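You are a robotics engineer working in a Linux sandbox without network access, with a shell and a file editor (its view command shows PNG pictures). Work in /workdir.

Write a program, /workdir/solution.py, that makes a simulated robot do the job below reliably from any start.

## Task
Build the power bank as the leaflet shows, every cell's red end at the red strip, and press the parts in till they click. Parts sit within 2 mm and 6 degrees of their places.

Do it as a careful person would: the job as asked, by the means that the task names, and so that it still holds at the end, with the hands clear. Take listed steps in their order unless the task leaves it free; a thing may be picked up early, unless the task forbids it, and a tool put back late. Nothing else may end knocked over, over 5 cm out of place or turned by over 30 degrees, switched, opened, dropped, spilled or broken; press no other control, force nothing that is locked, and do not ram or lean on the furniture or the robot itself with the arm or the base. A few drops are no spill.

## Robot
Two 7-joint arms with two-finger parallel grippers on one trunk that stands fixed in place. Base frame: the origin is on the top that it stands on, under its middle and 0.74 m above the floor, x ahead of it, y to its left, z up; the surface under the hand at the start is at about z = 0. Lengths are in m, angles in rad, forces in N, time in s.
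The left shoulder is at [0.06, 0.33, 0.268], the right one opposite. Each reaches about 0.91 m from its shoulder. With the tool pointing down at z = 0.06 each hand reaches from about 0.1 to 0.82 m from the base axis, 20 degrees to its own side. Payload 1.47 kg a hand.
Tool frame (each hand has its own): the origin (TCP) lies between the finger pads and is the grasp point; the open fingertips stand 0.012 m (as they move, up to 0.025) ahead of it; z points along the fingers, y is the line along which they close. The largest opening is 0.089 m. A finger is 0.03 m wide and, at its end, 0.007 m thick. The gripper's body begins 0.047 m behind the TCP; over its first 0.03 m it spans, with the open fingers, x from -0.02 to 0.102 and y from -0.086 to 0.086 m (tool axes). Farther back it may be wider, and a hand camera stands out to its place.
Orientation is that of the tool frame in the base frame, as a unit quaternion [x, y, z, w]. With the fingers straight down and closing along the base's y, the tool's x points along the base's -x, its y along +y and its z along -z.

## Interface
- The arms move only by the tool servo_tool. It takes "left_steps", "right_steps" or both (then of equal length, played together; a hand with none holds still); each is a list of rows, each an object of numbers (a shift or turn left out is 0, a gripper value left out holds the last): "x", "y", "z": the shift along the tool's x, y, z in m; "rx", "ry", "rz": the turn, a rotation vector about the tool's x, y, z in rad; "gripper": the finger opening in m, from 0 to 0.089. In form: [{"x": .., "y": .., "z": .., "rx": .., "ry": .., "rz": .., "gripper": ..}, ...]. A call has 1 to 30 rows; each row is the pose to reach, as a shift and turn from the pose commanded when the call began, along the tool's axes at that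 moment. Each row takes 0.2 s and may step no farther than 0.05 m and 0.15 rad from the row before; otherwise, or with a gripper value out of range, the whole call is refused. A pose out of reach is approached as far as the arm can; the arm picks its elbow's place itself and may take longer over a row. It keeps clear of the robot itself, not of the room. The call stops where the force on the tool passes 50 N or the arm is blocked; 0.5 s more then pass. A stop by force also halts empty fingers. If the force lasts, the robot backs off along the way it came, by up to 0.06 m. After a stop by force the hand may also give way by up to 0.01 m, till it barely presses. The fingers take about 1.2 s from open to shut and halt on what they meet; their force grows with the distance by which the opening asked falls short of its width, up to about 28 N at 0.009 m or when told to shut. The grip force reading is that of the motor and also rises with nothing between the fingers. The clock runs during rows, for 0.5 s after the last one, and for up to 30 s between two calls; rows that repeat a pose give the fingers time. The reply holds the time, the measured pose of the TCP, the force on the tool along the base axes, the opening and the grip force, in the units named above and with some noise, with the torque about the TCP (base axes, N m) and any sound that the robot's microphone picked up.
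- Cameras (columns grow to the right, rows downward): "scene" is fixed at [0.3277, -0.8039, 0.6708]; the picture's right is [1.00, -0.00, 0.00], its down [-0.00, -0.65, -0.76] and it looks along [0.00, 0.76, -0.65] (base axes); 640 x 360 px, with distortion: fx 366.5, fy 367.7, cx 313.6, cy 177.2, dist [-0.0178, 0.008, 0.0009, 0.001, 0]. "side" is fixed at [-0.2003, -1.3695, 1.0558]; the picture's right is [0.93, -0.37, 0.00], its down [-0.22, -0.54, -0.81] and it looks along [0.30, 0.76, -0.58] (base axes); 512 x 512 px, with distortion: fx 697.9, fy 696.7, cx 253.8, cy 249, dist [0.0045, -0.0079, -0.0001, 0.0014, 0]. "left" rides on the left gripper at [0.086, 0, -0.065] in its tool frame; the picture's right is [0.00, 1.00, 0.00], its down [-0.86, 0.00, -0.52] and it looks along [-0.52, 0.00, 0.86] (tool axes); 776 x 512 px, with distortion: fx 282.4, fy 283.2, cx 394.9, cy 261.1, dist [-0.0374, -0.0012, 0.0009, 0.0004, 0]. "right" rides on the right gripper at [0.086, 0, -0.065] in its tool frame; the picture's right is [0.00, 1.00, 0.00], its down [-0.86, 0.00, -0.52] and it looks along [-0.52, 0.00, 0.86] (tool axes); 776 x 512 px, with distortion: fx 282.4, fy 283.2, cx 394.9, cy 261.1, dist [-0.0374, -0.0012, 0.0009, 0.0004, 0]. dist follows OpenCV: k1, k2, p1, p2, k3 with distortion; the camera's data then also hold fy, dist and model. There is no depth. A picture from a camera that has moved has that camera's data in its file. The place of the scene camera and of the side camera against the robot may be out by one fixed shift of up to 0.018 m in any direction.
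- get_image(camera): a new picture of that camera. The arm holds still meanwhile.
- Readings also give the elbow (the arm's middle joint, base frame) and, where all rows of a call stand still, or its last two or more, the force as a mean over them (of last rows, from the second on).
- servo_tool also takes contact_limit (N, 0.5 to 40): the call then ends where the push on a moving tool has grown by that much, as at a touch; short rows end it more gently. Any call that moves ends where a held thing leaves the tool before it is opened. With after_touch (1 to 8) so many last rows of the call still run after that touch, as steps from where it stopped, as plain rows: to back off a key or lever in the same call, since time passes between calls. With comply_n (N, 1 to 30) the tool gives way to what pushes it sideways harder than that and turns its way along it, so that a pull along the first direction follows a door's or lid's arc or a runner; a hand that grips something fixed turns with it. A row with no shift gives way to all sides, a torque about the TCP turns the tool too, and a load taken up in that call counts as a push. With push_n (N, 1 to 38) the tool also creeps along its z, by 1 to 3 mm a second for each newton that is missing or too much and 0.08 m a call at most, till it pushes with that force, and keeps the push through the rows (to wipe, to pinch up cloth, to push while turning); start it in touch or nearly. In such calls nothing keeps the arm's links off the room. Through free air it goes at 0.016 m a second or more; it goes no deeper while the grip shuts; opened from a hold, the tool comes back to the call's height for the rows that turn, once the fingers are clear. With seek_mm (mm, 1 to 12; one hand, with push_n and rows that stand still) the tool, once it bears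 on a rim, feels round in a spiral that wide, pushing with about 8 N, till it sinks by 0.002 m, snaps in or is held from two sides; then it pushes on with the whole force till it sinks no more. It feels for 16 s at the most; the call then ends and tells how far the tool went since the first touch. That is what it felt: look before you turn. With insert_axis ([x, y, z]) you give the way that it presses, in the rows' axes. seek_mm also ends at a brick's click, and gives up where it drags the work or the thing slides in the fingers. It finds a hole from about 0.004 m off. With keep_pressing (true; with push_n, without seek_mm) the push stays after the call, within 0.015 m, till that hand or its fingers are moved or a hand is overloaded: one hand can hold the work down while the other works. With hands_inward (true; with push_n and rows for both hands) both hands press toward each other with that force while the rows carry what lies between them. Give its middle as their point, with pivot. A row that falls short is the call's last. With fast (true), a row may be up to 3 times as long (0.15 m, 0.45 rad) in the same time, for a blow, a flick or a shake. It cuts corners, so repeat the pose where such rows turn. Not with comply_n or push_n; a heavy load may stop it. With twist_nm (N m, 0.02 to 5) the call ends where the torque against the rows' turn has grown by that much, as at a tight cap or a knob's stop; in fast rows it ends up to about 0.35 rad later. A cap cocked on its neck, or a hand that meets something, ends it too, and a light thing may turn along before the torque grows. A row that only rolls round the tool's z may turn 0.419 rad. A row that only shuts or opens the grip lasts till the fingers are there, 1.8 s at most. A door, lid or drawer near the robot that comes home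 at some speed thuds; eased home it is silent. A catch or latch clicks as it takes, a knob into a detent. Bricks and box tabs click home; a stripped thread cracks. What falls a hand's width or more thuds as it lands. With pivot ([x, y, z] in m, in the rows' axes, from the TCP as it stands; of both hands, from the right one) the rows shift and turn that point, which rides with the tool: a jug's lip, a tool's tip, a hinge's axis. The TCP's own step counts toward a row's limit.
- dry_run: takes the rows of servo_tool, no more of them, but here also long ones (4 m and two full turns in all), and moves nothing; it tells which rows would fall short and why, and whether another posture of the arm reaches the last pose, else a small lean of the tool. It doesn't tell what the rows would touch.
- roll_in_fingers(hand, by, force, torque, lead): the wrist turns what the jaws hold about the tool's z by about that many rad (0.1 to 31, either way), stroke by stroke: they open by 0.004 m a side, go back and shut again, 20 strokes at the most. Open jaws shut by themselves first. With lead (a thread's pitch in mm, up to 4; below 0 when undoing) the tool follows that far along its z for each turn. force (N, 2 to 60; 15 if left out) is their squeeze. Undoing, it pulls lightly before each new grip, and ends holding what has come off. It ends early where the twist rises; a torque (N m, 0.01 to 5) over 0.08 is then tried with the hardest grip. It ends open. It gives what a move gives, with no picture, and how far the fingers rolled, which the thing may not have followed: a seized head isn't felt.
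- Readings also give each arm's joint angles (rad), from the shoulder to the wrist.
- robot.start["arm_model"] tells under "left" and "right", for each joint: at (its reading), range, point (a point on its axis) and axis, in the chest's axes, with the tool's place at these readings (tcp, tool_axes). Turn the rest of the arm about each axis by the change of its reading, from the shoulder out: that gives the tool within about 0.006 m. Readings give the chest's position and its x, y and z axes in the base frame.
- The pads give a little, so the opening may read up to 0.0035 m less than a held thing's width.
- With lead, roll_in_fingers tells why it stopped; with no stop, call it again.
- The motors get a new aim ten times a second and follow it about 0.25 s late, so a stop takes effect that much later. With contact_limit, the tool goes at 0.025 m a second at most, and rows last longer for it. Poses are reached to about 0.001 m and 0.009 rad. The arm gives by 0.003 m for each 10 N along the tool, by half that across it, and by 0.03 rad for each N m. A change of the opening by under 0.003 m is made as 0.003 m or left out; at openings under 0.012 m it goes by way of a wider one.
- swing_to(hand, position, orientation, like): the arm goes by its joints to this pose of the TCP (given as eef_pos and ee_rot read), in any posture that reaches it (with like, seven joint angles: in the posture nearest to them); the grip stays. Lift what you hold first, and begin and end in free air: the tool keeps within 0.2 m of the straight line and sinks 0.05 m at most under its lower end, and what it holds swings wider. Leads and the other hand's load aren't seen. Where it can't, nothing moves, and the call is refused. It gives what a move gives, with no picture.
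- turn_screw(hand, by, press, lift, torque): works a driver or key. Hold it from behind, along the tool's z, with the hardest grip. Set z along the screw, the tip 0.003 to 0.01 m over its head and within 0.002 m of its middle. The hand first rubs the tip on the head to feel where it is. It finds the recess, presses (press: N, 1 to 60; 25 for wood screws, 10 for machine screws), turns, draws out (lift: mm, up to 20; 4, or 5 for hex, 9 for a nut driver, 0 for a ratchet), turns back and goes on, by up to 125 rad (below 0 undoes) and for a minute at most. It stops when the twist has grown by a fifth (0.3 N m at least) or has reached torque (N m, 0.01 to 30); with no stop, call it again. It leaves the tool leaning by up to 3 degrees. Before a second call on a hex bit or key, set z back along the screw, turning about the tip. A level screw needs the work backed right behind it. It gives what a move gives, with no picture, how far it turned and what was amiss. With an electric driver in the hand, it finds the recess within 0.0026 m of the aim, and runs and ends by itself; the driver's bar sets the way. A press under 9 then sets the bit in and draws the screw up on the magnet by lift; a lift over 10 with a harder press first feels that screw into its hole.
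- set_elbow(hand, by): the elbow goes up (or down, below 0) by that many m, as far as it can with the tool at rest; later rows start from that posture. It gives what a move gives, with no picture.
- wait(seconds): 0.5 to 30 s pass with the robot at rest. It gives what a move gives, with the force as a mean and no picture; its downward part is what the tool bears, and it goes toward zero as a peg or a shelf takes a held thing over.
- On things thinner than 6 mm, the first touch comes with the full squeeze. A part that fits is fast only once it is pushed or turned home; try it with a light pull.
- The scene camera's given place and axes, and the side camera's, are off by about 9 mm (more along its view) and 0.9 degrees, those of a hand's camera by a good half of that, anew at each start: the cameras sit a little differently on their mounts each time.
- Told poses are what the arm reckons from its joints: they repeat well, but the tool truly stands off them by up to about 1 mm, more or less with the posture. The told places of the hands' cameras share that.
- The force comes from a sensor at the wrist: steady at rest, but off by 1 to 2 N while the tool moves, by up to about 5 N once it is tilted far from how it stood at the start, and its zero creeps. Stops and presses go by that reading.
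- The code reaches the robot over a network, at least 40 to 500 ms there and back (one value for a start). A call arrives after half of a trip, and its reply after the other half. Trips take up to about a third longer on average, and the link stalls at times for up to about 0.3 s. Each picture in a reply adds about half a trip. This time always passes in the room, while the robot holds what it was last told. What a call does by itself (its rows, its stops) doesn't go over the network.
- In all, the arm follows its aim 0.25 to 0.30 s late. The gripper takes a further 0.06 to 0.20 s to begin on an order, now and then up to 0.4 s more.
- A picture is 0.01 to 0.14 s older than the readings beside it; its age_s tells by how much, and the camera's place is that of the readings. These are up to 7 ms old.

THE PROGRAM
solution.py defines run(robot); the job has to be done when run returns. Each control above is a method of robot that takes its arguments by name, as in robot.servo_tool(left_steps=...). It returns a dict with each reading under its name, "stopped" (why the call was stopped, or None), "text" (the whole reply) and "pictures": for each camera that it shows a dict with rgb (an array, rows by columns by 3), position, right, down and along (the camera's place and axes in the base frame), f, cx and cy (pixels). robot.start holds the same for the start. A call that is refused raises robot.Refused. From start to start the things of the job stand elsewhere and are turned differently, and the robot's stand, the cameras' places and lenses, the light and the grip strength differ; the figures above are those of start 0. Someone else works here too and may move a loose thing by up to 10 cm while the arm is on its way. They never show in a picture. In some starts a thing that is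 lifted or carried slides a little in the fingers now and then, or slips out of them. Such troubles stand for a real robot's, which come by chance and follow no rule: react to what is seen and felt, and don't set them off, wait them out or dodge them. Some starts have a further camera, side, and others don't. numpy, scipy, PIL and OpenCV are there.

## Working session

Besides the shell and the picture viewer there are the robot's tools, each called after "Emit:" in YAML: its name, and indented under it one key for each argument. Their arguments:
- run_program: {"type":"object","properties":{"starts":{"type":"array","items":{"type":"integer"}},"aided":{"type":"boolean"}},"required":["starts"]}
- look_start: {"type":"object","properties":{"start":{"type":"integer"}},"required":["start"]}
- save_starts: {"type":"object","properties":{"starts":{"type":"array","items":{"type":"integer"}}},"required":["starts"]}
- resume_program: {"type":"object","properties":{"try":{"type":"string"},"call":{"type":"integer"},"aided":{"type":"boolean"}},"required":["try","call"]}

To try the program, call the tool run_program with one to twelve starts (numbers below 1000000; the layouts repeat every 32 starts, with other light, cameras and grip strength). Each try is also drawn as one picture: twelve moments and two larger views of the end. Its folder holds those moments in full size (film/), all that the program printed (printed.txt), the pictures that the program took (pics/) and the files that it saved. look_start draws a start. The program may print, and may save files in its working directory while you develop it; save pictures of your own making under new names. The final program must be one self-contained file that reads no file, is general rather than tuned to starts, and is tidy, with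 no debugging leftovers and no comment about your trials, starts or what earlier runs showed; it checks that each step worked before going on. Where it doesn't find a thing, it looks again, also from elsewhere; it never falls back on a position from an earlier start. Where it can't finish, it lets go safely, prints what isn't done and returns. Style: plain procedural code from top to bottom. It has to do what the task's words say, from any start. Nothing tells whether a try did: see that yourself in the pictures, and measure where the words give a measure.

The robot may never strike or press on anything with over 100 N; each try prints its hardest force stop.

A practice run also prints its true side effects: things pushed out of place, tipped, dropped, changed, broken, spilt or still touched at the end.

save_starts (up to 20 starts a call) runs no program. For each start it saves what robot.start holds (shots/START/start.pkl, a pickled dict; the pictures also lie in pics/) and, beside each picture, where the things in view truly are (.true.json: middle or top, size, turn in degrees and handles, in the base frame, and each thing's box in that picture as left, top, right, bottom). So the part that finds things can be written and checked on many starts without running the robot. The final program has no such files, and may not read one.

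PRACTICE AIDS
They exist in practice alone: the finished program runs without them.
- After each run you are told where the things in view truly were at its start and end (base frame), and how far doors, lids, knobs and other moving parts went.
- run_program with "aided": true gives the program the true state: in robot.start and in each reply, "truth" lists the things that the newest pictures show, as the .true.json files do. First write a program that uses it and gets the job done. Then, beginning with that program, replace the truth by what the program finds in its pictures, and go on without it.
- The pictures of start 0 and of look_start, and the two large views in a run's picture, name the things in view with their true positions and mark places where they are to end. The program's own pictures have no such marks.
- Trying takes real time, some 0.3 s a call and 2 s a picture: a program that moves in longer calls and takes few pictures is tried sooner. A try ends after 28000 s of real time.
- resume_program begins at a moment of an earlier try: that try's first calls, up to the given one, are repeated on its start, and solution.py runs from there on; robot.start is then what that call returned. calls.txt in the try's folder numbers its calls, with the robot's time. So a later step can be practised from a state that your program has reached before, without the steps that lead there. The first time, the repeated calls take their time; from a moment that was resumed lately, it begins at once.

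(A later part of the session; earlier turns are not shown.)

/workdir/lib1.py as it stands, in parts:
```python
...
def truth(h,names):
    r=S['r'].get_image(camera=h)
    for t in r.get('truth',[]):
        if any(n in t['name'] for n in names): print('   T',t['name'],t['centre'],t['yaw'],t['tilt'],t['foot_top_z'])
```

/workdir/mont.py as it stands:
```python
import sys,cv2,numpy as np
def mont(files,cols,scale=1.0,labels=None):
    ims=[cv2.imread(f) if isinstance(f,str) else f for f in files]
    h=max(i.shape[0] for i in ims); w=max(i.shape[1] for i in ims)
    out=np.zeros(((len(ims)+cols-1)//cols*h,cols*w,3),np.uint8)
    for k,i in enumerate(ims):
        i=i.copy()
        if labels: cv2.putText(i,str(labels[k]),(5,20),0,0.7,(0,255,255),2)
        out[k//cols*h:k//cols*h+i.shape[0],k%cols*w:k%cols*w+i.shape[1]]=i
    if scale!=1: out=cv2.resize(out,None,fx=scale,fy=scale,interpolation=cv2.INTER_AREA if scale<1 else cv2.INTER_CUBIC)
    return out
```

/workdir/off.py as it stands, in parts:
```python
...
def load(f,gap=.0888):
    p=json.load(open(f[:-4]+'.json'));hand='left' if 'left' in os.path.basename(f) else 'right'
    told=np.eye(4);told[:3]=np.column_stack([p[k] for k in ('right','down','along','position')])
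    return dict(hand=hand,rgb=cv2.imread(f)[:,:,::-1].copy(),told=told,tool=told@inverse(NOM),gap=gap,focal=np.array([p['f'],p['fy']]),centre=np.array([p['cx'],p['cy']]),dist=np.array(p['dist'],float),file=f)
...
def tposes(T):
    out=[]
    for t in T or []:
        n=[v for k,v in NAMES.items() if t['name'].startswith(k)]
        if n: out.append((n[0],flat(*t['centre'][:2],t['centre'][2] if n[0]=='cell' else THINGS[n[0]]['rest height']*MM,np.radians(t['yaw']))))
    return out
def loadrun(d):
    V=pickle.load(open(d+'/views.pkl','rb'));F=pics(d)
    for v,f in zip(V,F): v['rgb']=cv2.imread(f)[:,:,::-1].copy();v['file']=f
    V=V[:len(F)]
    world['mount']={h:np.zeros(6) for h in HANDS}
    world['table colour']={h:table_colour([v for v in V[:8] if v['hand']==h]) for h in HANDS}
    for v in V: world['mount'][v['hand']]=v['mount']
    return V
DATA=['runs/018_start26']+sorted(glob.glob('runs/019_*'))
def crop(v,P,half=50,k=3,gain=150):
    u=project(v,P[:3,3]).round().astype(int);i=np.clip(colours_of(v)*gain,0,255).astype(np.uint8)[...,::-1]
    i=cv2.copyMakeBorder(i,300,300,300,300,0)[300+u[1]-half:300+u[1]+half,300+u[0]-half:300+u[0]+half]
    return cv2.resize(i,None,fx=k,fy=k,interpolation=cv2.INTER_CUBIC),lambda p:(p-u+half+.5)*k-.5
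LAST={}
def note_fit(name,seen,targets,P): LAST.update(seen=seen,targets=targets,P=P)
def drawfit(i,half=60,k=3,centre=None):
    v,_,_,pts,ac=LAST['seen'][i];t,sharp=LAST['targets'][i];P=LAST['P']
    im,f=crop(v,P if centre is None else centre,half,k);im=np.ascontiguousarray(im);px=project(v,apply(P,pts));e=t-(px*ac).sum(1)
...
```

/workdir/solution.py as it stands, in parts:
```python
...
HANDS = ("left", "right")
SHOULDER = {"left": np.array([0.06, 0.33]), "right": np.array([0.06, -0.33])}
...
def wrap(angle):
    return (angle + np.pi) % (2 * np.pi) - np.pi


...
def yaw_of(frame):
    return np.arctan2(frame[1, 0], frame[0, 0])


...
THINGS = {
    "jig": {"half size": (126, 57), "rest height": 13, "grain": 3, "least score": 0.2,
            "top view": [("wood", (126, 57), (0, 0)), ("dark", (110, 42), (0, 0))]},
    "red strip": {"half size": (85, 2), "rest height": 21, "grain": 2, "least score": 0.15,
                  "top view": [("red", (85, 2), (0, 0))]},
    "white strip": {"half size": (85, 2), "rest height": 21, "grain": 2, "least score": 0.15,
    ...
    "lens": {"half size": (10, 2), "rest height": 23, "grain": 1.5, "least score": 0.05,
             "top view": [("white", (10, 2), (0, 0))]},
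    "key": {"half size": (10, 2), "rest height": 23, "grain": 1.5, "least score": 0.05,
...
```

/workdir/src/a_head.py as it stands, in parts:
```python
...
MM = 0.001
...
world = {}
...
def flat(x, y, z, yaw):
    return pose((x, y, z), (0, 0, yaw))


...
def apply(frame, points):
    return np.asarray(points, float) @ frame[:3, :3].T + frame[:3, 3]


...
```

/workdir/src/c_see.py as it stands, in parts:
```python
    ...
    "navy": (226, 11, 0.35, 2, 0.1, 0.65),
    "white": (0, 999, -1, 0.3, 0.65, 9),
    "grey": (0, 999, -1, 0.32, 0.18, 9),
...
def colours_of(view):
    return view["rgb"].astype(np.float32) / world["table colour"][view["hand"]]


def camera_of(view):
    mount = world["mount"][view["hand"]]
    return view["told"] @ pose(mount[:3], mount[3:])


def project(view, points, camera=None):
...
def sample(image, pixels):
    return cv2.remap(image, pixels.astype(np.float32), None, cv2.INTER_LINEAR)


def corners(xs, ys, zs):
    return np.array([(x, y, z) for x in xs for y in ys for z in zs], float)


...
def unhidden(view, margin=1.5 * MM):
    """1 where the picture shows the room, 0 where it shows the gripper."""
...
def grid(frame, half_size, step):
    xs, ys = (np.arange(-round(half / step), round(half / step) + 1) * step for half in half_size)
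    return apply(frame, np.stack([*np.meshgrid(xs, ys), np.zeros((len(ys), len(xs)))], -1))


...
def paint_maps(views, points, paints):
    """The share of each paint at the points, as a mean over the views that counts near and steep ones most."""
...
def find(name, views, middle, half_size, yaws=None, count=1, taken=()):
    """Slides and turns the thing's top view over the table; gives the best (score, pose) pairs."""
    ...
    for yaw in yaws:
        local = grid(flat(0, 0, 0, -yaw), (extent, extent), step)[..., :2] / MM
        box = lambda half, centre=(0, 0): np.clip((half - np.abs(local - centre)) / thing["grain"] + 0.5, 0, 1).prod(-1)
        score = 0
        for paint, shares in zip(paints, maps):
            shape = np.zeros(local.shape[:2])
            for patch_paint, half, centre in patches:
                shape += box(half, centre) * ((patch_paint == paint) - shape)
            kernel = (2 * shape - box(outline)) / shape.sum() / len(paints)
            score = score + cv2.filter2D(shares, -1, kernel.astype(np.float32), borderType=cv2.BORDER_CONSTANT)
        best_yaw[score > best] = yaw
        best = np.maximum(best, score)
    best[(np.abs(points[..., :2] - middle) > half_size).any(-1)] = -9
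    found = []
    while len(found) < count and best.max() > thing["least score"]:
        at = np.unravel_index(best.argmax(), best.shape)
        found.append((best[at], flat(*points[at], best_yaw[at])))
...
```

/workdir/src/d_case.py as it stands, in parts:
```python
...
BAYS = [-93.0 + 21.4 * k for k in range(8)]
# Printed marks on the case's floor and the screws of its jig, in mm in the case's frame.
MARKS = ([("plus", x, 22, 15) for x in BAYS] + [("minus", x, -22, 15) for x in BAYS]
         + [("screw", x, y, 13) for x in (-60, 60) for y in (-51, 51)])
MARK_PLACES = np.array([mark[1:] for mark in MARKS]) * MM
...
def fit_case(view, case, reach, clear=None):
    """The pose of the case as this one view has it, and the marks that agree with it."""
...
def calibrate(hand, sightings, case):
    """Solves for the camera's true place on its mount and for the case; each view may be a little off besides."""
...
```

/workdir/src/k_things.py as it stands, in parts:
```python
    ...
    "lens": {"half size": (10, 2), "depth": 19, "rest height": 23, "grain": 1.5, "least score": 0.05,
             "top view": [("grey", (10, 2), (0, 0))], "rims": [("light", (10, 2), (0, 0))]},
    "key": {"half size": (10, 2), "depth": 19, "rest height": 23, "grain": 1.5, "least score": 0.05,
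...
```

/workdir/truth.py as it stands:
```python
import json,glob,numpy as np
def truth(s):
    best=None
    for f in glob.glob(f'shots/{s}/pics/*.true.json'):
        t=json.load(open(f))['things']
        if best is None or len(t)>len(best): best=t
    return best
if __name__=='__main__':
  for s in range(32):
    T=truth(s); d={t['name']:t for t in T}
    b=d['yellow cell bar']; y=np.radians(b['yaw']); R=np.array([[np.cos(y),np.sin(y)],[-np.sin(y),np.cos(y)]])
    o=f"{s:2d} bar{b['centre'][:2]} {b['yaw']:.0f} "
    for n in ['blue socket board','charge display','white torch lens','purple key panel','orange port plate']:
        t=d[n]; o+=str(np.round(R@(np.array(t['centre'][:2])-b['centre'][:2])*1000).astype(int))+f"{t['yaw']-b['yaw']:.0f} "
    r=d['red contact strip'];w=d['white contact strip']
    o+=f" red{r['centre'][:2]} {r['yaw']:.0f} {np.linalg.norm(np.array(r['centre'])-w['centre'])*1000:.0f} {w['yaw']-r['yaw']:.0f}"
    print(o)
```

```bash
cd /workdir; cat runs/011_start7/solution.py | cut -c1-260; echo ------; cat runs/011_start7/printed.txt | cut -c1-200 | tail -70
```

```text
import numpy as np, cv2, pickle, time
from scipy.spatial.transform import Rotation as Rot
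np.set_printoptions(precision=1,suppress=True,linewidth=200)
S={}
BASE={'left':np.array([.06,.33]),'right':np.array([.06,-.33])}
def wrap(a): return (a+np.pi)%(2*np.pi)-np.pi
def Rz(a): return Rot.from_euler('z',a).as_matrix()
def DOWN(h): return Rz(h)@np.diag([1.,-1,-1])
def ext(o): return np.interp(o,[0,.008,.02,.03,.04,.06,.089],[.0245,.0253,.0253,.0251,.0242,.0212,.0122])
def init(robot):
    S['r']=robot; S['last']=robot.start
    for h in ('left','right'): S[h]=pose(h)
def pose(h):
    r=S['last']; return np.array(r[h+'_eef_pos']),Rot.from_quat(r[h+'_ee_rot']).as_matrix()
def extra(r): return ' | '.join(l for l in r['text'].split('\n') if l.strip() and not any(l.startswith(k) for k in ('left_','right_','chest','clock','truth','left joints','right joints','stopped in row')))[:400]
def play(h,poses,grip=None,tag='',**kw):
    while poses:
        p0,R0=S[h];rows=[]
        for p,R in poses[:30]:
            r=dict(zip(('x','y','z','rx','ry','rz'),map(float,np.r_[R0.T@(p-p0),Rot.from_matrix(R0.T@R).as_rotvec()])))
            if grip is not None: r['gripper']=grip
            rows.append(r)
        poses=poses[30:]
        r=S['last']=S['r'].servo_tool(**{h+'_steps':rows},**kw)
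        pm,Rm=pose(h); w=Rot.from_matrix(Rm@R.T).as_rotvec()
        bad=r['stopped'] or np.linalg.norm(pm-p)>0.003 or np.linalg.norm(w)>0.02
        if 'contact_limit' in kw or 'push_n' in kw:
            a=R[:,2];S[h]=(p+a*(a@(pm-p)),R)
        elif bad: S[h]=(pm,Rm)
        else: S[h]=(p+.25*(pm-p),R)
        if tag or bad or extra(r): print(tag,h[0],'at',pm*1000,'err',(pm-p)*1000,w*1000,'F',np.array(r[h+'_wrist_force']),'op',r[h+'_opening'],r[h+'_gripper_force'],'STOP' if r['stopped'] else '',extra(r))
        if r['stopped']: break
    return r
def line(h,p,R=None,step=0.04,hold=0,**kw):
    p0,R0=S[h];R=R0 if R is None else R;p=np.array(p,float)
    w=Rot.from_matrix(R0.T@R).as_rotvec()
    n=max(1,int(np.ceil(max(np.linalg.norm(p-p0)/step,np.linalg.norm(w)/.13))))
    return play(h,[(p0+(p-p0)*k/n,R0@Rot.from_rotvec(w*k/n).as_matrix()) for k in list(range(1,n+1))+[n]*hold],**kw)
def polar(h,p,R):
    d=p[:2]-BASE[h];az=np.arctan2(d[1],d[0]);hd=np.arctan2(R[1,0],R[0,0])
    return np.r_[np.hypot(*d),az,p[2],wrap(hd-az),Rot.from_matrix(DOWN(hd).T@R).as_rotvec()]
def travel(h,p,R,**kw):
    a=polar(h,*S[h]);b=polar(h,np.array(p),R)
    def at(v): return np.r_[BASE[h]+v[0]*np.array([np.cos(v[1]),np.sin(v[1])]),v[2]],DOWN(v[1]+v[3])@Rot.from_rotvec(v[4:]).as_matrix()
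    d=b-a;L=np.linalg.norm([d[0],d[1]*max(a[0],b[0]),d[2]]);A=abs(d[1]+d[3])+np.linalg.norm(d[4:])
    n=max(1,int(np.ceil(max(L/.035,A/.11,abs(d[1])/.11))))
    return play(h,[at(a+d*k/n) for k in range(1,n+1)],**kw)
def up(h,z,**kw): return line(h,np.r_[S[h][0][:2],z],**kw)
def grip(h,o,tag='grip'): return play(h,[S[h]],grip=o,tag=tag)
def wait(t=0.5):
    S['last']=S['r'].wait(seconds=t); return S['last']
def snap(h): return S['r'].get_image(camera=h)['pictures'][h]
def reset(h,p,hd):
    d=np.array(p[:2])-BASE[h];az=np.arctan2(d[1],d[0]);s=1 if h=='right' else -1
    S['last']=S['r'].swing_to(hand=h,position=list(map(float,p)),orientation=list(map(float,Rot.from_matrix(DOWN(hd)).as_quat())),like=[float(s*az),-.3,0,2.2,0,1.2,float(-s*wrap(hd-az))])
    S[h]=(np.array(p,float),DOWN(hd))
def truth(h,names):
    r=S['r'].get_image(camera=h)
    for t in r.get('truth',[]):
        if any(n in t['name'] for n in names): print('   T',t['name'],t['centre'],t['yaw'],t['tilt'],t['foot_top_z'])
C=np.array([.3202,-.0207,.015]);CY=np.radians(-90.06)
def case(x,y,z=0): return C+Rz(CY)@np.array([x,y,z])/1000
def mat(x,y): return np.array([.352,-.327,0])+Rz(np.radians(-97.8))@np.array([x,y,0])/1000
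def exact(h,p,R,z0):
    line(h,[p[0],p[1],z0+.003],R,step=.02,hold=1)
    e=pose(h)[0]-[p[0],p[1],z0+.003]
    line(h,np.r_[S[h][0][:2]-.8*e[:2],z0],R,hold=1)
    print('  exact',e*1000,(pose(h)[0]-[p[0],p[1],z0])*1000)
def press(h,p,top,R,forces=(5,10,15,20,28)):
    line(h,[p[0],p[1],top+.025+.012],R,grip=0);grip(h,0,tag='')
    up(h,top+.025-.003,step=.003,contact_limit=3)
    print('  touch tipz-top',(pose(h)[0][2]-.0245-top)*1000)
    for f in forces:
        r=play(h,[S[h]]*3,push_n=f,tag='push%d'%f)
        if 'heard' in r['text'].lower(): break
    S[h]=(S[h][0]-[0,0,.00036*f],R)
    line(h,[p[0],p[1],.11],R)
def job(h,name,src,hs,tip,op,w,dst,hd,foot,height,drop,rim):
    print('==',name)
    travel(h,[src[0],src[1],.11],DOWN(hs),grip=op)
    exact(h,src,DOWN(hs),.06+max(0,tip-.02))
    up(h,tip+ext(w),step=.005,hold=1,contact_limit=6,tag='down')
    grip(h,0)
    up(h,S[h][0][2]+.02,step=.005);up(h,.11)
    snap(h)
    zs=dst[2]+tip-foot+ext(w)
    travel(h,[dst[0],dst[1],.11],DOWN(hd))
    exact(h,dst,DOWN(hd),zs+rim+.002)
    truth(h,[name])
    up(h,zs+drop,step=.002,contact_limit=4,tag='insert')
    print('  above seat',(pose(h)[0][2]-zs)*1000)
    grip(h,op,tag='')
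    up(h,dst[2]+height+.025+.015,step=.01)
    truth(h,[name])
    press(h,dst,dst[2]+height,DOWN(hd))
    truth(h,[name])

def truth(h,names):
    r=S['r'].get_image(camera=h)
    print('   T',[(t['centre'],t['yaw'],t['tilt']) for t in r.get('truth',[]) if any(n in t['name'] for n in names) and abs(t['centre'][0]-.32)<.04 and abs(t['centre'][1]+.02)<.12][-8:])
def run(robot):
    init(robot)
    travel('right',[.25,-.5,.2],DOWN(-.5))
    h='left';up(h,.12)
    cells=[([0.397, 0.253, 0.013],-172,1),([0.334, 0.295, 0.016],-109,1),([0.318, 0.253, 0.014],90,1),([0.292, 0.173, 0.015],-116,1),([0.203, 0.197, 0.009],123,1),([0.228, 0.065, 0.009],-59,1),([0.222, 0.299, 0.011],-98,1),([0.212, 0.328, 0.009],63,-1)]
    for i,(c,yaw,s) in enumerate(cells):
        red=np.radians(yaw+90*s);az=np.arctan2(c[1]-.33,c[0]-.06)
        flip=abs(wrap(red-az))>1.9
        job(h,'cell',c,red+np.pi*flip,c[2]-.002,.028,.0184,case(-92.9+21.4*i,0),CY+np.pi/2+np.pi*flip,c[2]-.0092,.0184,.0158 if i in(0,7) else .012,.018)
    travel('left',[.3,.45,.2],DOWN(0))
    M=np.radians(-97.8)
    h='right'
    up(h,.12)
    job(h,'bar',mat(0,0),M+np.pi,.013,.028,.018,case(-18,0,19),CY+np.pi,.014,.003,.002,.005)
    job(h,'cover',[.4453,-.3397],np.radians(-97.9+180),.030,.032,.015,case(0,0,7),CY+np.pi,.007,.037,.002,.018)
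------
  exact [ 0.7 -0.1 -0.4] [0.5 0.  0.8]
down l at [223.5 298.7  56.2] err [ 1.7 -0.3 21.9] [-3.7  4.3  3.6] F [ 0.2  0.1 -0.7] op 0.0281 0.0  left hand out of reach, approached as far as the arm can: row 2 (row 2: joint 2, 4 at its end (1 i
grip l at [223.5 298.7  56.2] err [ 1.7 -0.3  0. ] [-3.7  4.3  3.6] F [ 0.2 -0.1 -0.5] op 0.0 22.4  
  exact [ 0.1 -0.3 -0.3] [ 0.   0.1 -0.7]
   T [([0.32, 0.051, 0.024], -90.0, 12), ([0.32, 0.073, 0.024], -90.0, 0), ([0.32, 0.03, 0.024], -90.0, 1), ([0.32, 0.008, 0.024], -90.0, 34), ([0.32, -0.013, 0.024], -90.0, 11), ([0.32, -0.034, 0.024
insert l at [320.6 -56.2  59.2] err [ 0.5 -0.1 -0.3] [-2.  2.  3.] F [ 0.2  0.  -0.4] op 0.0 22.7  
  above seat 11.700000000000003
   T [([0.32, 0.051, 0.024], -90.0, 12), ([0.32, 0.073, 0.024], -90.0, 0), ([0.32, 0.03, 0.024], -90.0, 1), ([0.32, 0.008, 0.024], -90.0, 34), ([0.32, -0.013, 0.024], -90.0, 11), ([0.32, -0.034, 0.024
  touch tipz-top -3.2000000000000015
push5 l at [319.8 -56.2  47.7] err [-0.5 -0.2 -7. ] [-2.  2.  3.] F [-0.1 -0.1 -0.5] op 0.0 22.8  
push10 l at [320.1 -56.4  41.6] err [-0.2 -0.4 -6.1] [0. 2. 3.] F [-1.5  7.2 15. ] op 0.0 21.9  
push15 l at [320.1 -56.4  41.6] err [-0.2 -0.4  0. ] [0. 2. 3.] F [-1.7  7.2 14.9] op 0.0 21.8  
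push20 l at [320.1 -56.4  41.6] err [-0.2 -0.4  0. ] [0. 0. 3.] F [-2.3 10.4 21.7] op 0.0 22.2  
push28 l at [320.  -56.4  41.6] err [-0.3 -0.4  0. ] [0. 0. 3.] F [-3.  13.6 28.2] op 0.0 22.0  
 l at [319.8 -55.6 105.7] err [-0.4  0.6 -4.3] [-4.  2.  3.] F [ 0.2 -0.2 -0.7] op 0.0 22.7  
   T [([0.32, 0.052, 0.024], -90.0, 12), ([0.32, 0.073, 0.024], -90.0, 0), ([0.32, 0.03, 0.024], -90.0, 1), ([0.32, 0.009, 0.024], -90.0, 34), ([0.32, -0.012, 0.024], -90.0, 11), ([0.32, -0.034, 0.024
== cell
 l at [213.4 327.2 112.8] err [ 1.4 -0.8  2.8] [ 7.8 -1.9 -3.2] F [-0.1  0.2 -1. ] op 0.0281 0.0  
 l at [214.  327.6  79.5] err [ 2.  -0.4 16.5] [-0.5  6.3 -3.2] F [ 0.1  0.3 -0.7] op 0.0281 0.1  left hand out of reach, approached as far as the arm can: row 3 (row 3: joint 2, 4 at its end (1 is at
 l at [213.6 327.5  76.5] err [ 1.2 -0.4 16.5] [-0.5  6.3 -1.3] F [-0.1 -0.1 -0.6] op 0.0281 0.0  left hand out of reach, approached as far as the arm can: row 1 (row 1: joint 2, 4 at its end (1 is at
  exact [ 2.  -0.4 16.5] [ 1.6 -0.5 16.5]
down l at [215.2 328.   71.7] err [ 1.6  0.5 39.4] [ 1.9  7.8 -0. ] F [ 0.1  0.  -0.5] op 0.0281 0.0  left hand out of reach, approached as far as the arm can: row 2 (row 2: joint 2, 4 at its end (1 i
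grip l at [215.2 328.   71.7] err [ 1.4  0.5 -0. ] [ 1.9  7.8 -0. ] F [ 0.1 -0.1 -0.6] op 0.0 22.6  
  exact [ 0.7  0.9 -0.6] [ 0.5 -0.3 -0.5]
   T [([0.32, 0.052, 0.024], -90.0, 12), ([0.32, 0.073, 0.024], -90.0, 0), ([0.32, 0.03, 0.024], -90.0, 1), ([0.32, 0.009, 0.024], -90.0, 34), ([0.32, -0.012, 0.024], -90.0, 11), ([0.32, -0.034, 0.024
insert l at [320.5 -77.9  62.7] err [ 0.5  0.1 -0.6] [0. 8. 1.] F [-0.1 -0.2 -0.6] op 0.0 23.1  
  above seat 15.200000000000005
   T [([0.32, 0.052, 0.024], -90.0, 12), ([0.32, 0.073, 0.024], -90.0, 0), ([0.32, 0.03, 0.024], -90.0, 1), ([0.32, 0.009, 0.024], -90.0, 34), ([0.32, -0.012, 0.024], -90.0, 11), ([0.32, -0.034, 0.024
  touch tipz-top -2.2000000000000006
push5 l at [320.4 -78.   50.1] err [ 0.2 -0.2 -5.6] [0. 8. 1.] F [0.  2.1 3.3] op 0.0 22.3  
push10 l at [320.3 -78.5  49.9] err [ 0.1 -0.7 -0.2] [-6.  6.  1.] F [0.4 2.7 9.5] op 0.0 22.6  
push15 l at [320.3 -78.5  49.9] err [ 0.1 -0.7  0. ] [-6.  6.  1.] F [-0.3  6.6 16.4] op 0.0 22.4  
push20 l at [320.3 -78.5  49.8] err [ 0.1 -0.7 -0.1] [-8.  6.  1.] F [-0.9  9.  20.7] op 0.0 22.7  
push28 l at [320.3 -78.5  49.8] err [ 0.1 -0.7  0. ] [-10.   4.   1.] F [-1.9 13.5 29.6] op 0.0 22.6  
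 l at [319.8 -77.3 106.1] err [-0.3  0.3 -3.9] [0. 6. 3.] F [ 0.  -0.1 -0.8] op 0.0 22.9  
   T [([0.32, 0.051, 0.024], -90.0, 12), ([0.32, 0.073, 0.024], -90.0, 0), ([0.32, 0.03, 0.024], -90.0, 1), ([0.32, 0.009, 0.024], -90.0, 34), ([0.32, -0.013, 0.024], -90.0, 11), ([0.32, -0.034, 0.024
== bar
  exact [-0.2 -0.4 -0.3] [-0.2 -0.5 -0.6]
down r at [ 351.8 -327.3   37.6] err [-0.2 -0.3 -0.7] [-3.8  7.3 -1.1] F [-0.6 -0.2 -0.3] op 0.0281 0.1  
grip r at [ 351.7 -327.3   37.6] err [-0.3 -0.3  0. ] [-3.8  7.3 -1.1] F [-0.5 -0.2 -0.3] op 0.018 27.7  
  exact [ 0.4  0.3 -0.8] [0.3 0.  0.1]
   T [([0.32, -0.002, 0.044], -90.0, 1)]
insert r at [320.7  -2.9  60.8] err [ 0.6 -0.1  0.5] [-1.4  7.1 -1.8] F [ 0.2 -0.4 -0.1] op 0.018 28.2  
  above seat 2.499999999999995
   T [([0.32, -0.001, 0.036], -90.0, 0)]
 r at [320.8  -2.4  61.8] err [0.5 0.4 2.8] [-1.4  9.9 -1.8] F [-0.2  0.   0.7] op 0.0 22.3 STOP 
  touch tipz-top 0.2999999999999947
push5 r at [320.9  -2.3  61.5] err [ 0.6  0.5 -0.3] [-1.4  7.1 -1.8] F [-1.8 -2.4  6.6] op 0.0 22.0  
push10 r at [320.9  -2.1  61.3] err [ 0.6  0.7 -0.2] [ 0.   5.7 -1.8] F [-1.6 -2.4 10.1] op 0.0 22.4  
push15 r at [321.3  -2.1  61. ] err [ 1.   0.7 -0.3] [ 0.   5.7 -1.8] F [-3.8 -5.  16.8] op 0.0 21.4  
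push20 r at [320.9  -2.2  60.4] err [ 0.6  0.6 -0.6] [-1.4  7.1 -1.8] F [-5.3 -8.  20. ] op 0.0 22.3  heard: snap
   T [([0.32, -0.001, 0.035], -90.0, 0)]
== cover
  exact [-0.6  0.4 -0.8] [-0.3 -0.4 -0.2]
down r at [ 445.  -339.8   55. ] err [-0.5  0.2 -0.3] [-5.3  6.   0.6] F [-0.6 -0.1  0. ] op 0.032 0.0  
grip r at [ 445.1 -339.8   55.1] err [-0.4  0.2  0.1] [-5.3  6.   0.6] F [-0.2 -0.1 -0.1] op 0.016 28.1  
  exact [ 1.   0.2 -0.4] [-0.3  0.   0.3]
   T []
insert r at [320.6 -20.3  81.9] err [0.9 0.5 9.6] [-4.2  7.1 -1.8] F [-0.3  0.2  0.6] op 0.016 28.2 STOP 
  above seat 11.6
   T []
 r at [320.7 -20.3  90.9] err [0.5 0.4 9.9] [-7.1  7.1 -1.8] F [-0.5 -0.4  0.5] op 0.0 20.3 STOP 
  touch tipz-top 7.39999999999999
push5 r at [320.9 -20.1  90.7] err [ 0.7  0.6 -0.2] [-5.7  5.7 -1.8] F [-1.3  0.   5.7] op 0.0 22.1  
push10 r at [320.9 -20.   90.5] err [ 0.7  0.7 -0.2] [-8.5  5.7 -1.8] F [-3.3 -1.9 10.2] op 0.0 22.2  
push15 r at [320.9 -19.9  90.4] err [ 0.7  0.8 -0.1] [-9.9  4.2 -1.8] F [-4.7 -3.5 15.6] op 0.0 22.5  
push20 r at [320.9 -19.8  90.2] err [ 0.7  0.9 -0.2] [-11.3   5.7  -4.6] F [-6.3 -5.1 20.1] op 0.0 22.3  
push28 r at [320.9 -19.5  90. ] err [ 0.7  1.2 -0.2] [-17.    5.7  -4.6] F [-9.7 -7.9 29.5] op 0.0 21.9  
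 r at [320.4 -20.6 106.8] err [ 0.2  0.1 -3.2] [-4.2  7.1 -1.8] F [-0.1 -0.1 -0.9] op 0.0 20.3  
   T []
```

View /workdir/start0/pics/000_right.png

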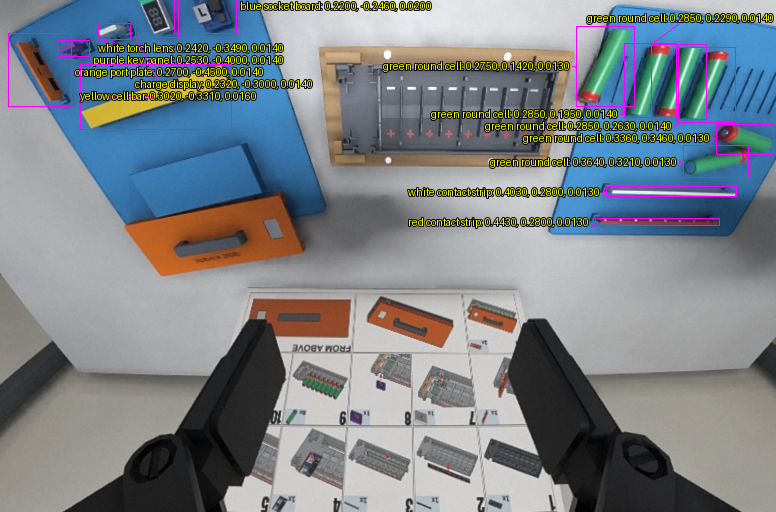

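```bash
cd /workdir; for r in 009 010 012; do echo "--- $r"; sed -n '/^def run/,$p' runs/${r}_start7/solution.py | cut -c1-230; done; python3 - <<'E'
from off import *
for s in range(32):
    T=tposes(truth(s));o=''
    for n,P in T:
        h=min(HANDS,key=lambda h:np.linalg.norm(P[:2,3]-SHOULDER[h]));d=P[:2,3]-SHOULDER[h];r=np.hypot(*d)
        if r<.17 and n!='cell': o+=' %s r%d a%d'%(n,r*1000,abs(np.degrees(wrap(2*(yaw_of(P)-np.arctan2(d[1],d[0])))/2)))
    if o: print(s,o)
E
```

```text
--- 009
def run(robot):
    init(robot)
    reset('right',[.25,-.5,.25],-.7)
    reset('left',[.35,.3,.2],-1.0)
    h='left'
    for name,src,y in (('red',[.476,.271],35.2),('white',[.436,.271],-35.2)):
        travel(h,src+[.11],DOWN(-np.pi/2),grip=.018)
        up(h,.06,step=.02)
        up(h,.0402,step=.005,hold=2,tag='down')
        grip(h,0)
        up(h,.06,step=.005,tag='lift');up(h,.11)
        truth(h,[name+' contact'])
        p=case(-18,y)
        travel(h,[p[0],p[1],.11],DOWN(CY))
        up(h,.0148+.018+.011+.0252,step=.02,hold=2,tag='hover')
        e=pose(h)[0]-S[h][0]
        line(h,S[h][0]-[e[0],e[1],0.001],hold=2,tag='corr')
        truth(h,[name+' contact'])
        up(h,.0148+.011+.0252,step=.002,contact_limit=4,tag='insert')
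        wait();print(pose(h)[0]*1000,S['last'][h+'_wrist_force'])
        truth(h,[name+' contact'])
        up(h,S[h][0][2]+.001,tag='back')
        grip(h,.016)
        up(h,.075,step=.01)
        truth(h,[name+' contact'])
        grip(h,0.004)
        for lim in (4,8,15):
            up(h,.0148+.017+.025-.008,step=.002,contact_limit=lim,tag='press%d'%lim)
            wait();print(pose(h)[0]*1000,S['last'][h+'_wrist_force'],extra(S['last']))
            up(h,S[h][0][2]+.008,step=.005)
        up(h,.11)
        truth(h,[name+' contact'])
--- 010
def run(robot):
    init(robot)
    reset('right',[.25,-.5,.25],-.7)
    reset('left',[.35,.3,.2],-1.0)
    for name,src,y in (('red c',[.476,.271],35.2),('white c',[.436,.271],-35.2)):
        job('left',name,src,-np.pi/2,.015,.016,.004,case(-18.5,y),CY,.004,.017,.0045,.016)
    travel('left',[.3,.45,.2],DOWN(0))
    M=np.radians(-97.8)
    h='right'
    up(h,.12)
    job(h,'board',mat(-100,-63.3),M+np.pi,.0175,.054,.039,case(86,0),CY+np.pi,.014,.011,.002,.006)
    job(h,'display',mat(-45+2,-63.3),M+np.pi,.014,.038,.028,case(86,0,8),CY+np.pi,.010,.008,.001,.004)
    job(h,'plate',mat(110,-56),M+np.pi/2,.016,.016,.003,case(105,0),CY+np.pi/2,.004,.019,.005,.016)
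    job(h,'lens',mat(5,-63.3),M+np.pi,.017,.016,.004,case(86,-37.5),CY+np.pi,.004,.019,.003,.016)
    job(h,'key',mat(57,-63.3),M+np.pi,.017,.016,.004,case(86,37.5),CY+np.pi,.004,.019,.003,.016)
--- 012
def run(robot):
    init(robot)
    h='right'
    up(h,.12)
    c=np.array([.4453,-.3397,0])+Rz(np.radians(-97.9))@[-.0298,.0005,0]
    job(h,'cover',c,np.radians(-97.9+180),.030,.032,.015,case(0,0,7),CY+np.pi,.007,.037,.002,.018)
    travel(h,case(40,-30,130),DOWN(0));snap(h)
    travel(h,case(60,0,130),DOWN(np.pi/2));snap(h)
3  key r165 a81
4  board r157 a88 display r168 a69
5  plate r146 a65
11  board r162 a63
15  plate r161 a56 lens r129 a82 key r132 a74 display r143 a62
16  board r165 a74 display r160 a86
18  lens r161 a49 board r122 a89 display r135 a65
19  plate r168 a77 key r158 a83
22  board r159 a65
26  plate r137 a68 lens r133 a65 key r121 a88 display r161 a48
30  lens r168 a57 board r142 a83 display r147 a74
```

```bash
cd /workdir; python3 - <<'E'
import re
s=open('src/d_case.py').read()
s=s.replace('''MARKS = ([("plus", x, 22, 15) for x in BAYS] + [("minus", x, -22, 15) for x in BAYS]
         + [("screw", x, y, 13) for x in (-60, 60) for y in (-51, 51)])''','''MARKS = ([("plus", x, 22, 14.3) for x in BAYS] + [("minus", x, -22, 14.3) for x in BAYS]
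         + [("screw", x, y, 12.3) for x in (-60, 60) for y in (-51, 51)])''')
open('src/d_case.py','w').write(s)
s=open('off.py').read()
s=s.replace("    for v in V: world['mount'][v['hand']]=v['mount']\n","""    for v in V: world['mount'][v['hand']]=v['mount']
    if d in DATA:
        if not os.path.exists(d+'/cal.pkl'):
            jig=find('jig',V[:8],(.28,0),(.2,.5))[0][1];C={}
            for h in HANDS:
                W=[v for v in V[8:18] if v['hand']==h]
                c=max((fit_case(W[0],fit_case(W[0],flat(*jig[:2,3],0,yaw_of(jig)+t),.014)[0],.003) for t in (0,np.pi)),key=lambda f:len(f[1]))[0]
                C[h]=calibrate(h,[(v,*fit_case(v,c,.003)[1:]) for v in W],c)
            pickle.dump((world['mount'],C),open(d+'/cal.pkl','wb'))
        world['mount'],world['case']=pickle.load(open(d+'/cal.pkl','rb'))
""")
open('off.py','w').write(s)
E
cat > t5.py <<'E'
from off import *
ORDER=['cover','bar','cell','red strip','plate','key','board','display','white strip','lens']
from collections import defaultdict
R=defaultdict(list)
for d in DATA:
    V=loadrun(d);s=int(d.split('start')[1]);T=tposes(truth(s));taken=[('jig',world['case']['left'])];o=''
    for n in ORDER:
        k=8 if n=='cell' else 1
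        L=THINGS[n]['least score'];THINGS[n]['least score']=-1
        r=find(n,V[:8],(.27,0),(.27,.8),count=k+1,taken=taken);THINGS[n]['least score']=L
        for i,(sc,P) in enumerate(r):
            if n=='cover': R[n,i<k].append(sc);continue
            Q=min((p for m,p in T if m==n),key=lambda p:np.linalg.norm(p[:2,3]-P[:2,3]));e=np.linalg.norm(Q[:2,3]-P[:2,3])*1000;a=np.degrees(wrap(yaw_of(P)-yaw_of(Q)))
            R[n,e<12].append(sc)
            if i<k and (e>5 or (abs(wrap(np.radians(2*a)))>.4 if n not in('board','display') else abs(a)>15)): o+=' [%s e%.0f a%.0f s%.2f]'%(n,e,a,sc)
        taken+=[(n,P) for _,P in r[:k]]
    print(s,o,flush=True)
for k,v in R.items(): print(k,len(v),np.round(np.percentile(v,[0,50,100]),2).tolist())
E
time python3 t5.py
```

```text
26  [plate e150 a2 s0.06] [key e756 a33 s0.00] [board e587 a2 s0.03] [white strip e577 a-9 s0.06] [lens e595 a10 s0.17]
0  [plate e250 a-94 s0.12] [key e794 a44 s0.02] [board e16 a-176 s0.07] [lens e39 a-91 s0.21]
1  [red strip e749 a-81 s0.02] [plate e601 a-15 s0.08] [board e106 a-146 s0.05] [white strip e43 a0 s0.04] [lens e592 a4 s0.17]
13  [plate e9 a-2 s0.12] [key e5 a9 s0.12] [board e115 a-174 s0.04] [lens e110 a-93 s0.22]
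15  [plate e414 a82 s0.24] [key e644 a-90 s0.01] [board e104 a-143 s0.05] [lens e555 a11 s0.15]
20  [plate e129 a88 s0.16] [key e795 a-20 s0.01] [board e121 a145 s0.04] [white strip e749 a-95 s0.04] [lens e80 a2 s0.22]
23  [board e610 a154 s0.05] [white strip e647 a30 s0.15]
24  [board e656 a8 s0.05]
30  [plate e120 a10 s0.03] [board e18 a-178 s0.07] [white strip e705 a-12 s0.05] [lens e176 a-84 s0.19]
5  [cell e5 a-2 s0.57] [plate e267 a91 s0.08] [key e817 a13 s0.01] [board e649 a21 s0.04] [white strip e675 a-17 s0.03] [lens e110 a92 s0.16]
8  [red strip e21 a0 s0.12] [plate e194 a-90 s0.12] [board e106 a-37 s0.04] [white strip e685 a78 s0.02] [lens e37 a-91 s0.26]
9  [plate e123 a89 s0.20] [board e18 a179 s0.05] [lens e35 a90 s0.25]
('cover', True) 12 [0.74, 0.84, 0.87]
('cover', False) 12 [0.3, 0.35, 0.41]
('bar', np.True_) 12 [0.75, 0.83, 0.88]
('bar', np.False_) 12 [0.31, 0.35, 0.39]
('cell', np.True_) 96 [0.37, 0.57, 0.7]
('cell', np.False_) 12 [0.2, 0.25, 0.31]
('red strip', np.True_) 10 [0.08, 0.28, 0.57]
('red strip', np.False_) 14 [0.02, 0.1, 0.23]
('plate', np.False_) 21 [0.03, 0.08, 0.24]
('key', np.False_) 17 [0.0, 0.01, 0.02]
('board', np.False_) 24 [0.03, 0.04, 0.07]
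('display', np.True_) 12 [0.33, 0.46, 0.52]
('display', np.False_) 12 [0.21, 0.27, 0.34]
('white strip', np.False_) 19 [0.02, 0.04, 0.15]
('lens', np.False_) 21 [0.13, 0.18, 0.26]
('white strip', np.True_) 5 [0.09, 0.2, 0.32]
('lens', np.True_) 3 [0.16, 0.17, 0.27]
('key', np.True_) 7 [0.06, 0.13, 0.35]
('plate', np.True_) 3 [0.12, 0.12, 0.13]
real	4m5.833s
user	4m7.374s
sys	0m3.593s
```

```bash
cd /workdir; cat > t6.py <<'E'
from off import *
ims=[];lab=[]
for d in DATA[:4]:
    V=loadrun(d);s=int(d.split('start')[1]);T=tposes(truth(s))
    for n in ('plate','key','board','lens','display','red strip'):
        P=[p for m,p in T if m==n][0];c=[]
        for v in V[:8]:
            px=project(v,P[None,None,:3,3]);o=camera_of(v)[:3,3]-P[:3,3]
            c.append(float(sample(unhidden(v,.004),px)[0,0])*(o[2]/(o@o))**2)
        for i in np.argsort(c)[::-1][:2]:
            im,f=crop(V[i],P,30,3);im=np.ascontiguousarray(im);h=np.array(THINGS[n]['half size'])*MM
            for q in f(project(V[i],apply(P,corners((-h[0],h[0]),(-h[1],h[1]),[0])))): cv2.circle(im,tuple(q.astype(int)),1,(0,255,0),-1)
            ims.append(im);lab.append('%d %.1f'%(s,c[i]))
cv2.imwrite('v/m1.png',mont(ims,8,1,lab))
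E
python3 t6.py
```

```text
(no output)
```

View /workdir/v/m1.png

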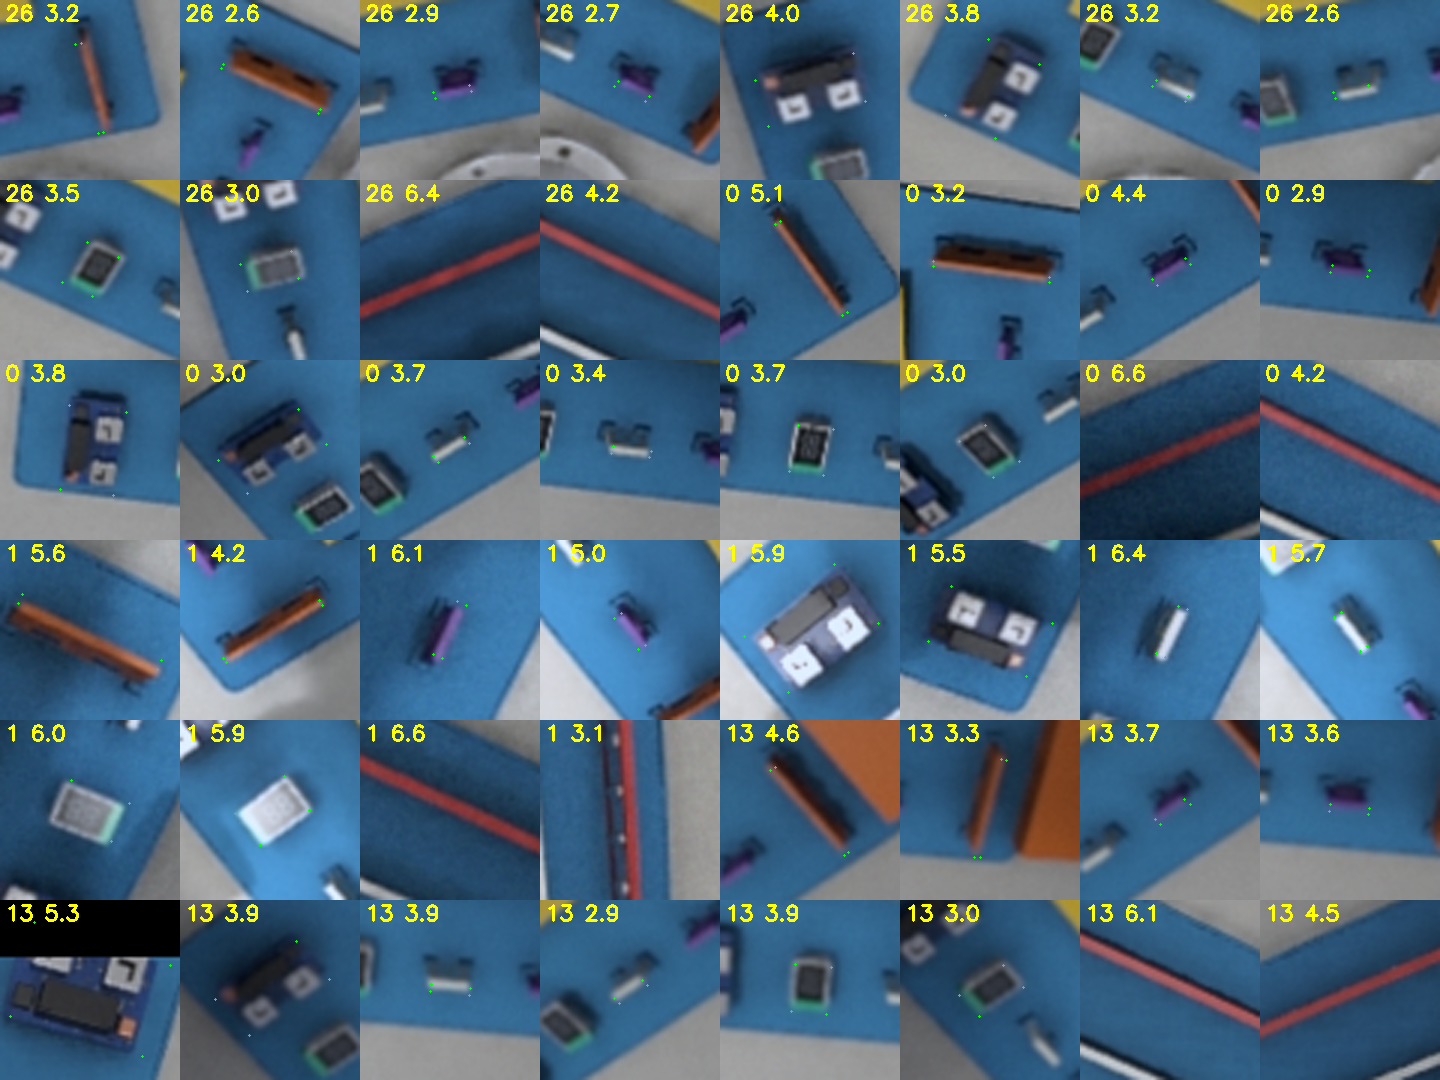

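```bash
cd /workdir; python3 - <<'E'
s=open('src/c_see.py').read()
s=s.replace("kernel = (2 * shape - box(outline)) / shape.sum() / len(paints)","rest = box(outline) - shape\n            kernel = (shape / shape.sum() - (1.8 if paint == \"white\" else 1) * rest / rest.sum()) / len(paints)")
s=s.replace('"white": (0, 999, -1, 0.3, 0.65, 9)','"white": (0, 999, -1, 0.35, 0.5, 9)')
open('src/c_see.py','w').write(s)
s=open('src/k_things.py').read()
s=s.replace('"top view": [("grey", (10, 2), (0, 0))]','"top view": [("white", (10, 2), (0, 0))]')
open('src/k_things.py','w').write(s)
s=open('t5.py').read()
s=s.replace("for d in DATA:\n    V=loadrun(d)","def one(d):\n    cv2.setNumThreads(1);R=defaultdict(list);V=loadrun(d)").replace("    print(s,o,flush=True)\n","    print(s,o,flush=True);return R\nfrom multiprocessing import Pool\nfor r in Pool(2).map(one,DATA):\n    for k,v in r.items(): R[k[0],bool(k[1])]+=v\n").replace("for k,v in R.items(): print","for k,v in sorted(R.items()): print")
open('t5.py','w').write(s)
E
export OMP_NUM_THREADS=1 OPENBLAS_NUM_THREADS=1; time python3 t5.py
```

```text
1  [plate e370 a-81 s0.39]
26  [plate e550 a88 s0.37] [key e5 a10 s0.28] [lens e111 a89 s0.21]
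13  [plate e125 a2 s0.30] [key e5 a9 s0.53] [lens e108 a-93 s0.37]
0  [plate e5 a0 s0.21] [lens e103 a-91 s0.48]
15  [plate e470 a82 s0.37]
23  [plate e614 a56 s0.39] [white strip e647 a30 s0.37]
20  [plate e128 a88 s0.21]
24 
30  [plate e369 a92 s0.39] [white strip e6 a0 s0.25]
8  [plate e432 a74 s0.36]
5  [cell e5 a-2 s0.68] [plate e492 a99 s0.34] [key e5 a-21 s0.24] [lens e107 a92 s0.29]
9  [plate e156 a89 s0.23]
('bar', False) 12 [0.28, 0.33, 0.37]
('bar', True) 12 [0.72, 0.81, 0.86]
('board', False) 12 [0.21, 0.25, 0.3]
('board', True) 12 [0.35, 0.52, 0.55]
('cell', False) 12 [0.26, 0.31, 0.35]
('cell', True) 96 [0.45, 0.62, 0.72]
('cover', False) 12 [0.23, 0.26, 0.3]
('cover', True) 12 [0.63, 0.77, 0.8]
('display', False) 12 [0.22, 0.32, 0.37]
('display', True) 12 [0.41, 0.61, 0.68]
('key', False) 5 [0.04, 0.07, 0.18]
('key', True) 19 [0.09, 0.37, 0.68]
('lens', False) 16 [0.18, 0.3, 0.48]
('lens', True) 8 [0.3, 0.42, 0.49]
('plate', False) 22 [0.14, 0.35, 0.39]
('plate', True) 2 [0.21, 0.35, 0.48]
('red strip', False) 12 [0.17, 0.23, 0.32]
('red strip', True) 12 [0.33, 0.49, 0.72]
('white strip', False) 12 [0.06, 0.09, 0.37]
('white strip', True) 12 [0.1, 0.26, 0.43]
real	1m58.708s
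user	3m51.757s
sys	0m2.469s
```

```bash
cd /workdir; cat > t6.py <<'E'
from off import *
ims=[]
for d in ('runs/019_start13','runs/019_start23','runs/019_start0'):
    V=loadrun(d)[:8];pts=grid(flat(.27,0,.022,np.pi/2),(.7,.27),.0015)
    m=paint_maps(V,pts,['orange','white','purple']);sums=0;tot=1e-3
    for v in V:
        px,o=project(v,pts),camera_of(v)[:3,3]-pts;w=(sample(unhidden(v,.004),px)*(o[...,2]/(o**2).sum(-1))**2)[...,None]
        sums=sums+w*sample(colours_of(v),px);tot=tot+w
    ims+=[np.clip(sums/tot*150,0,255).astype(np.uint8)[...,::-1],(np.dstack([m[2],m[1],m[0]])*255).astype(np.uint8)]
cv2.imwrite('v/m1.png',mont(ims,2,.95))
E
python3 t6.py
```

```text
(no output)
```

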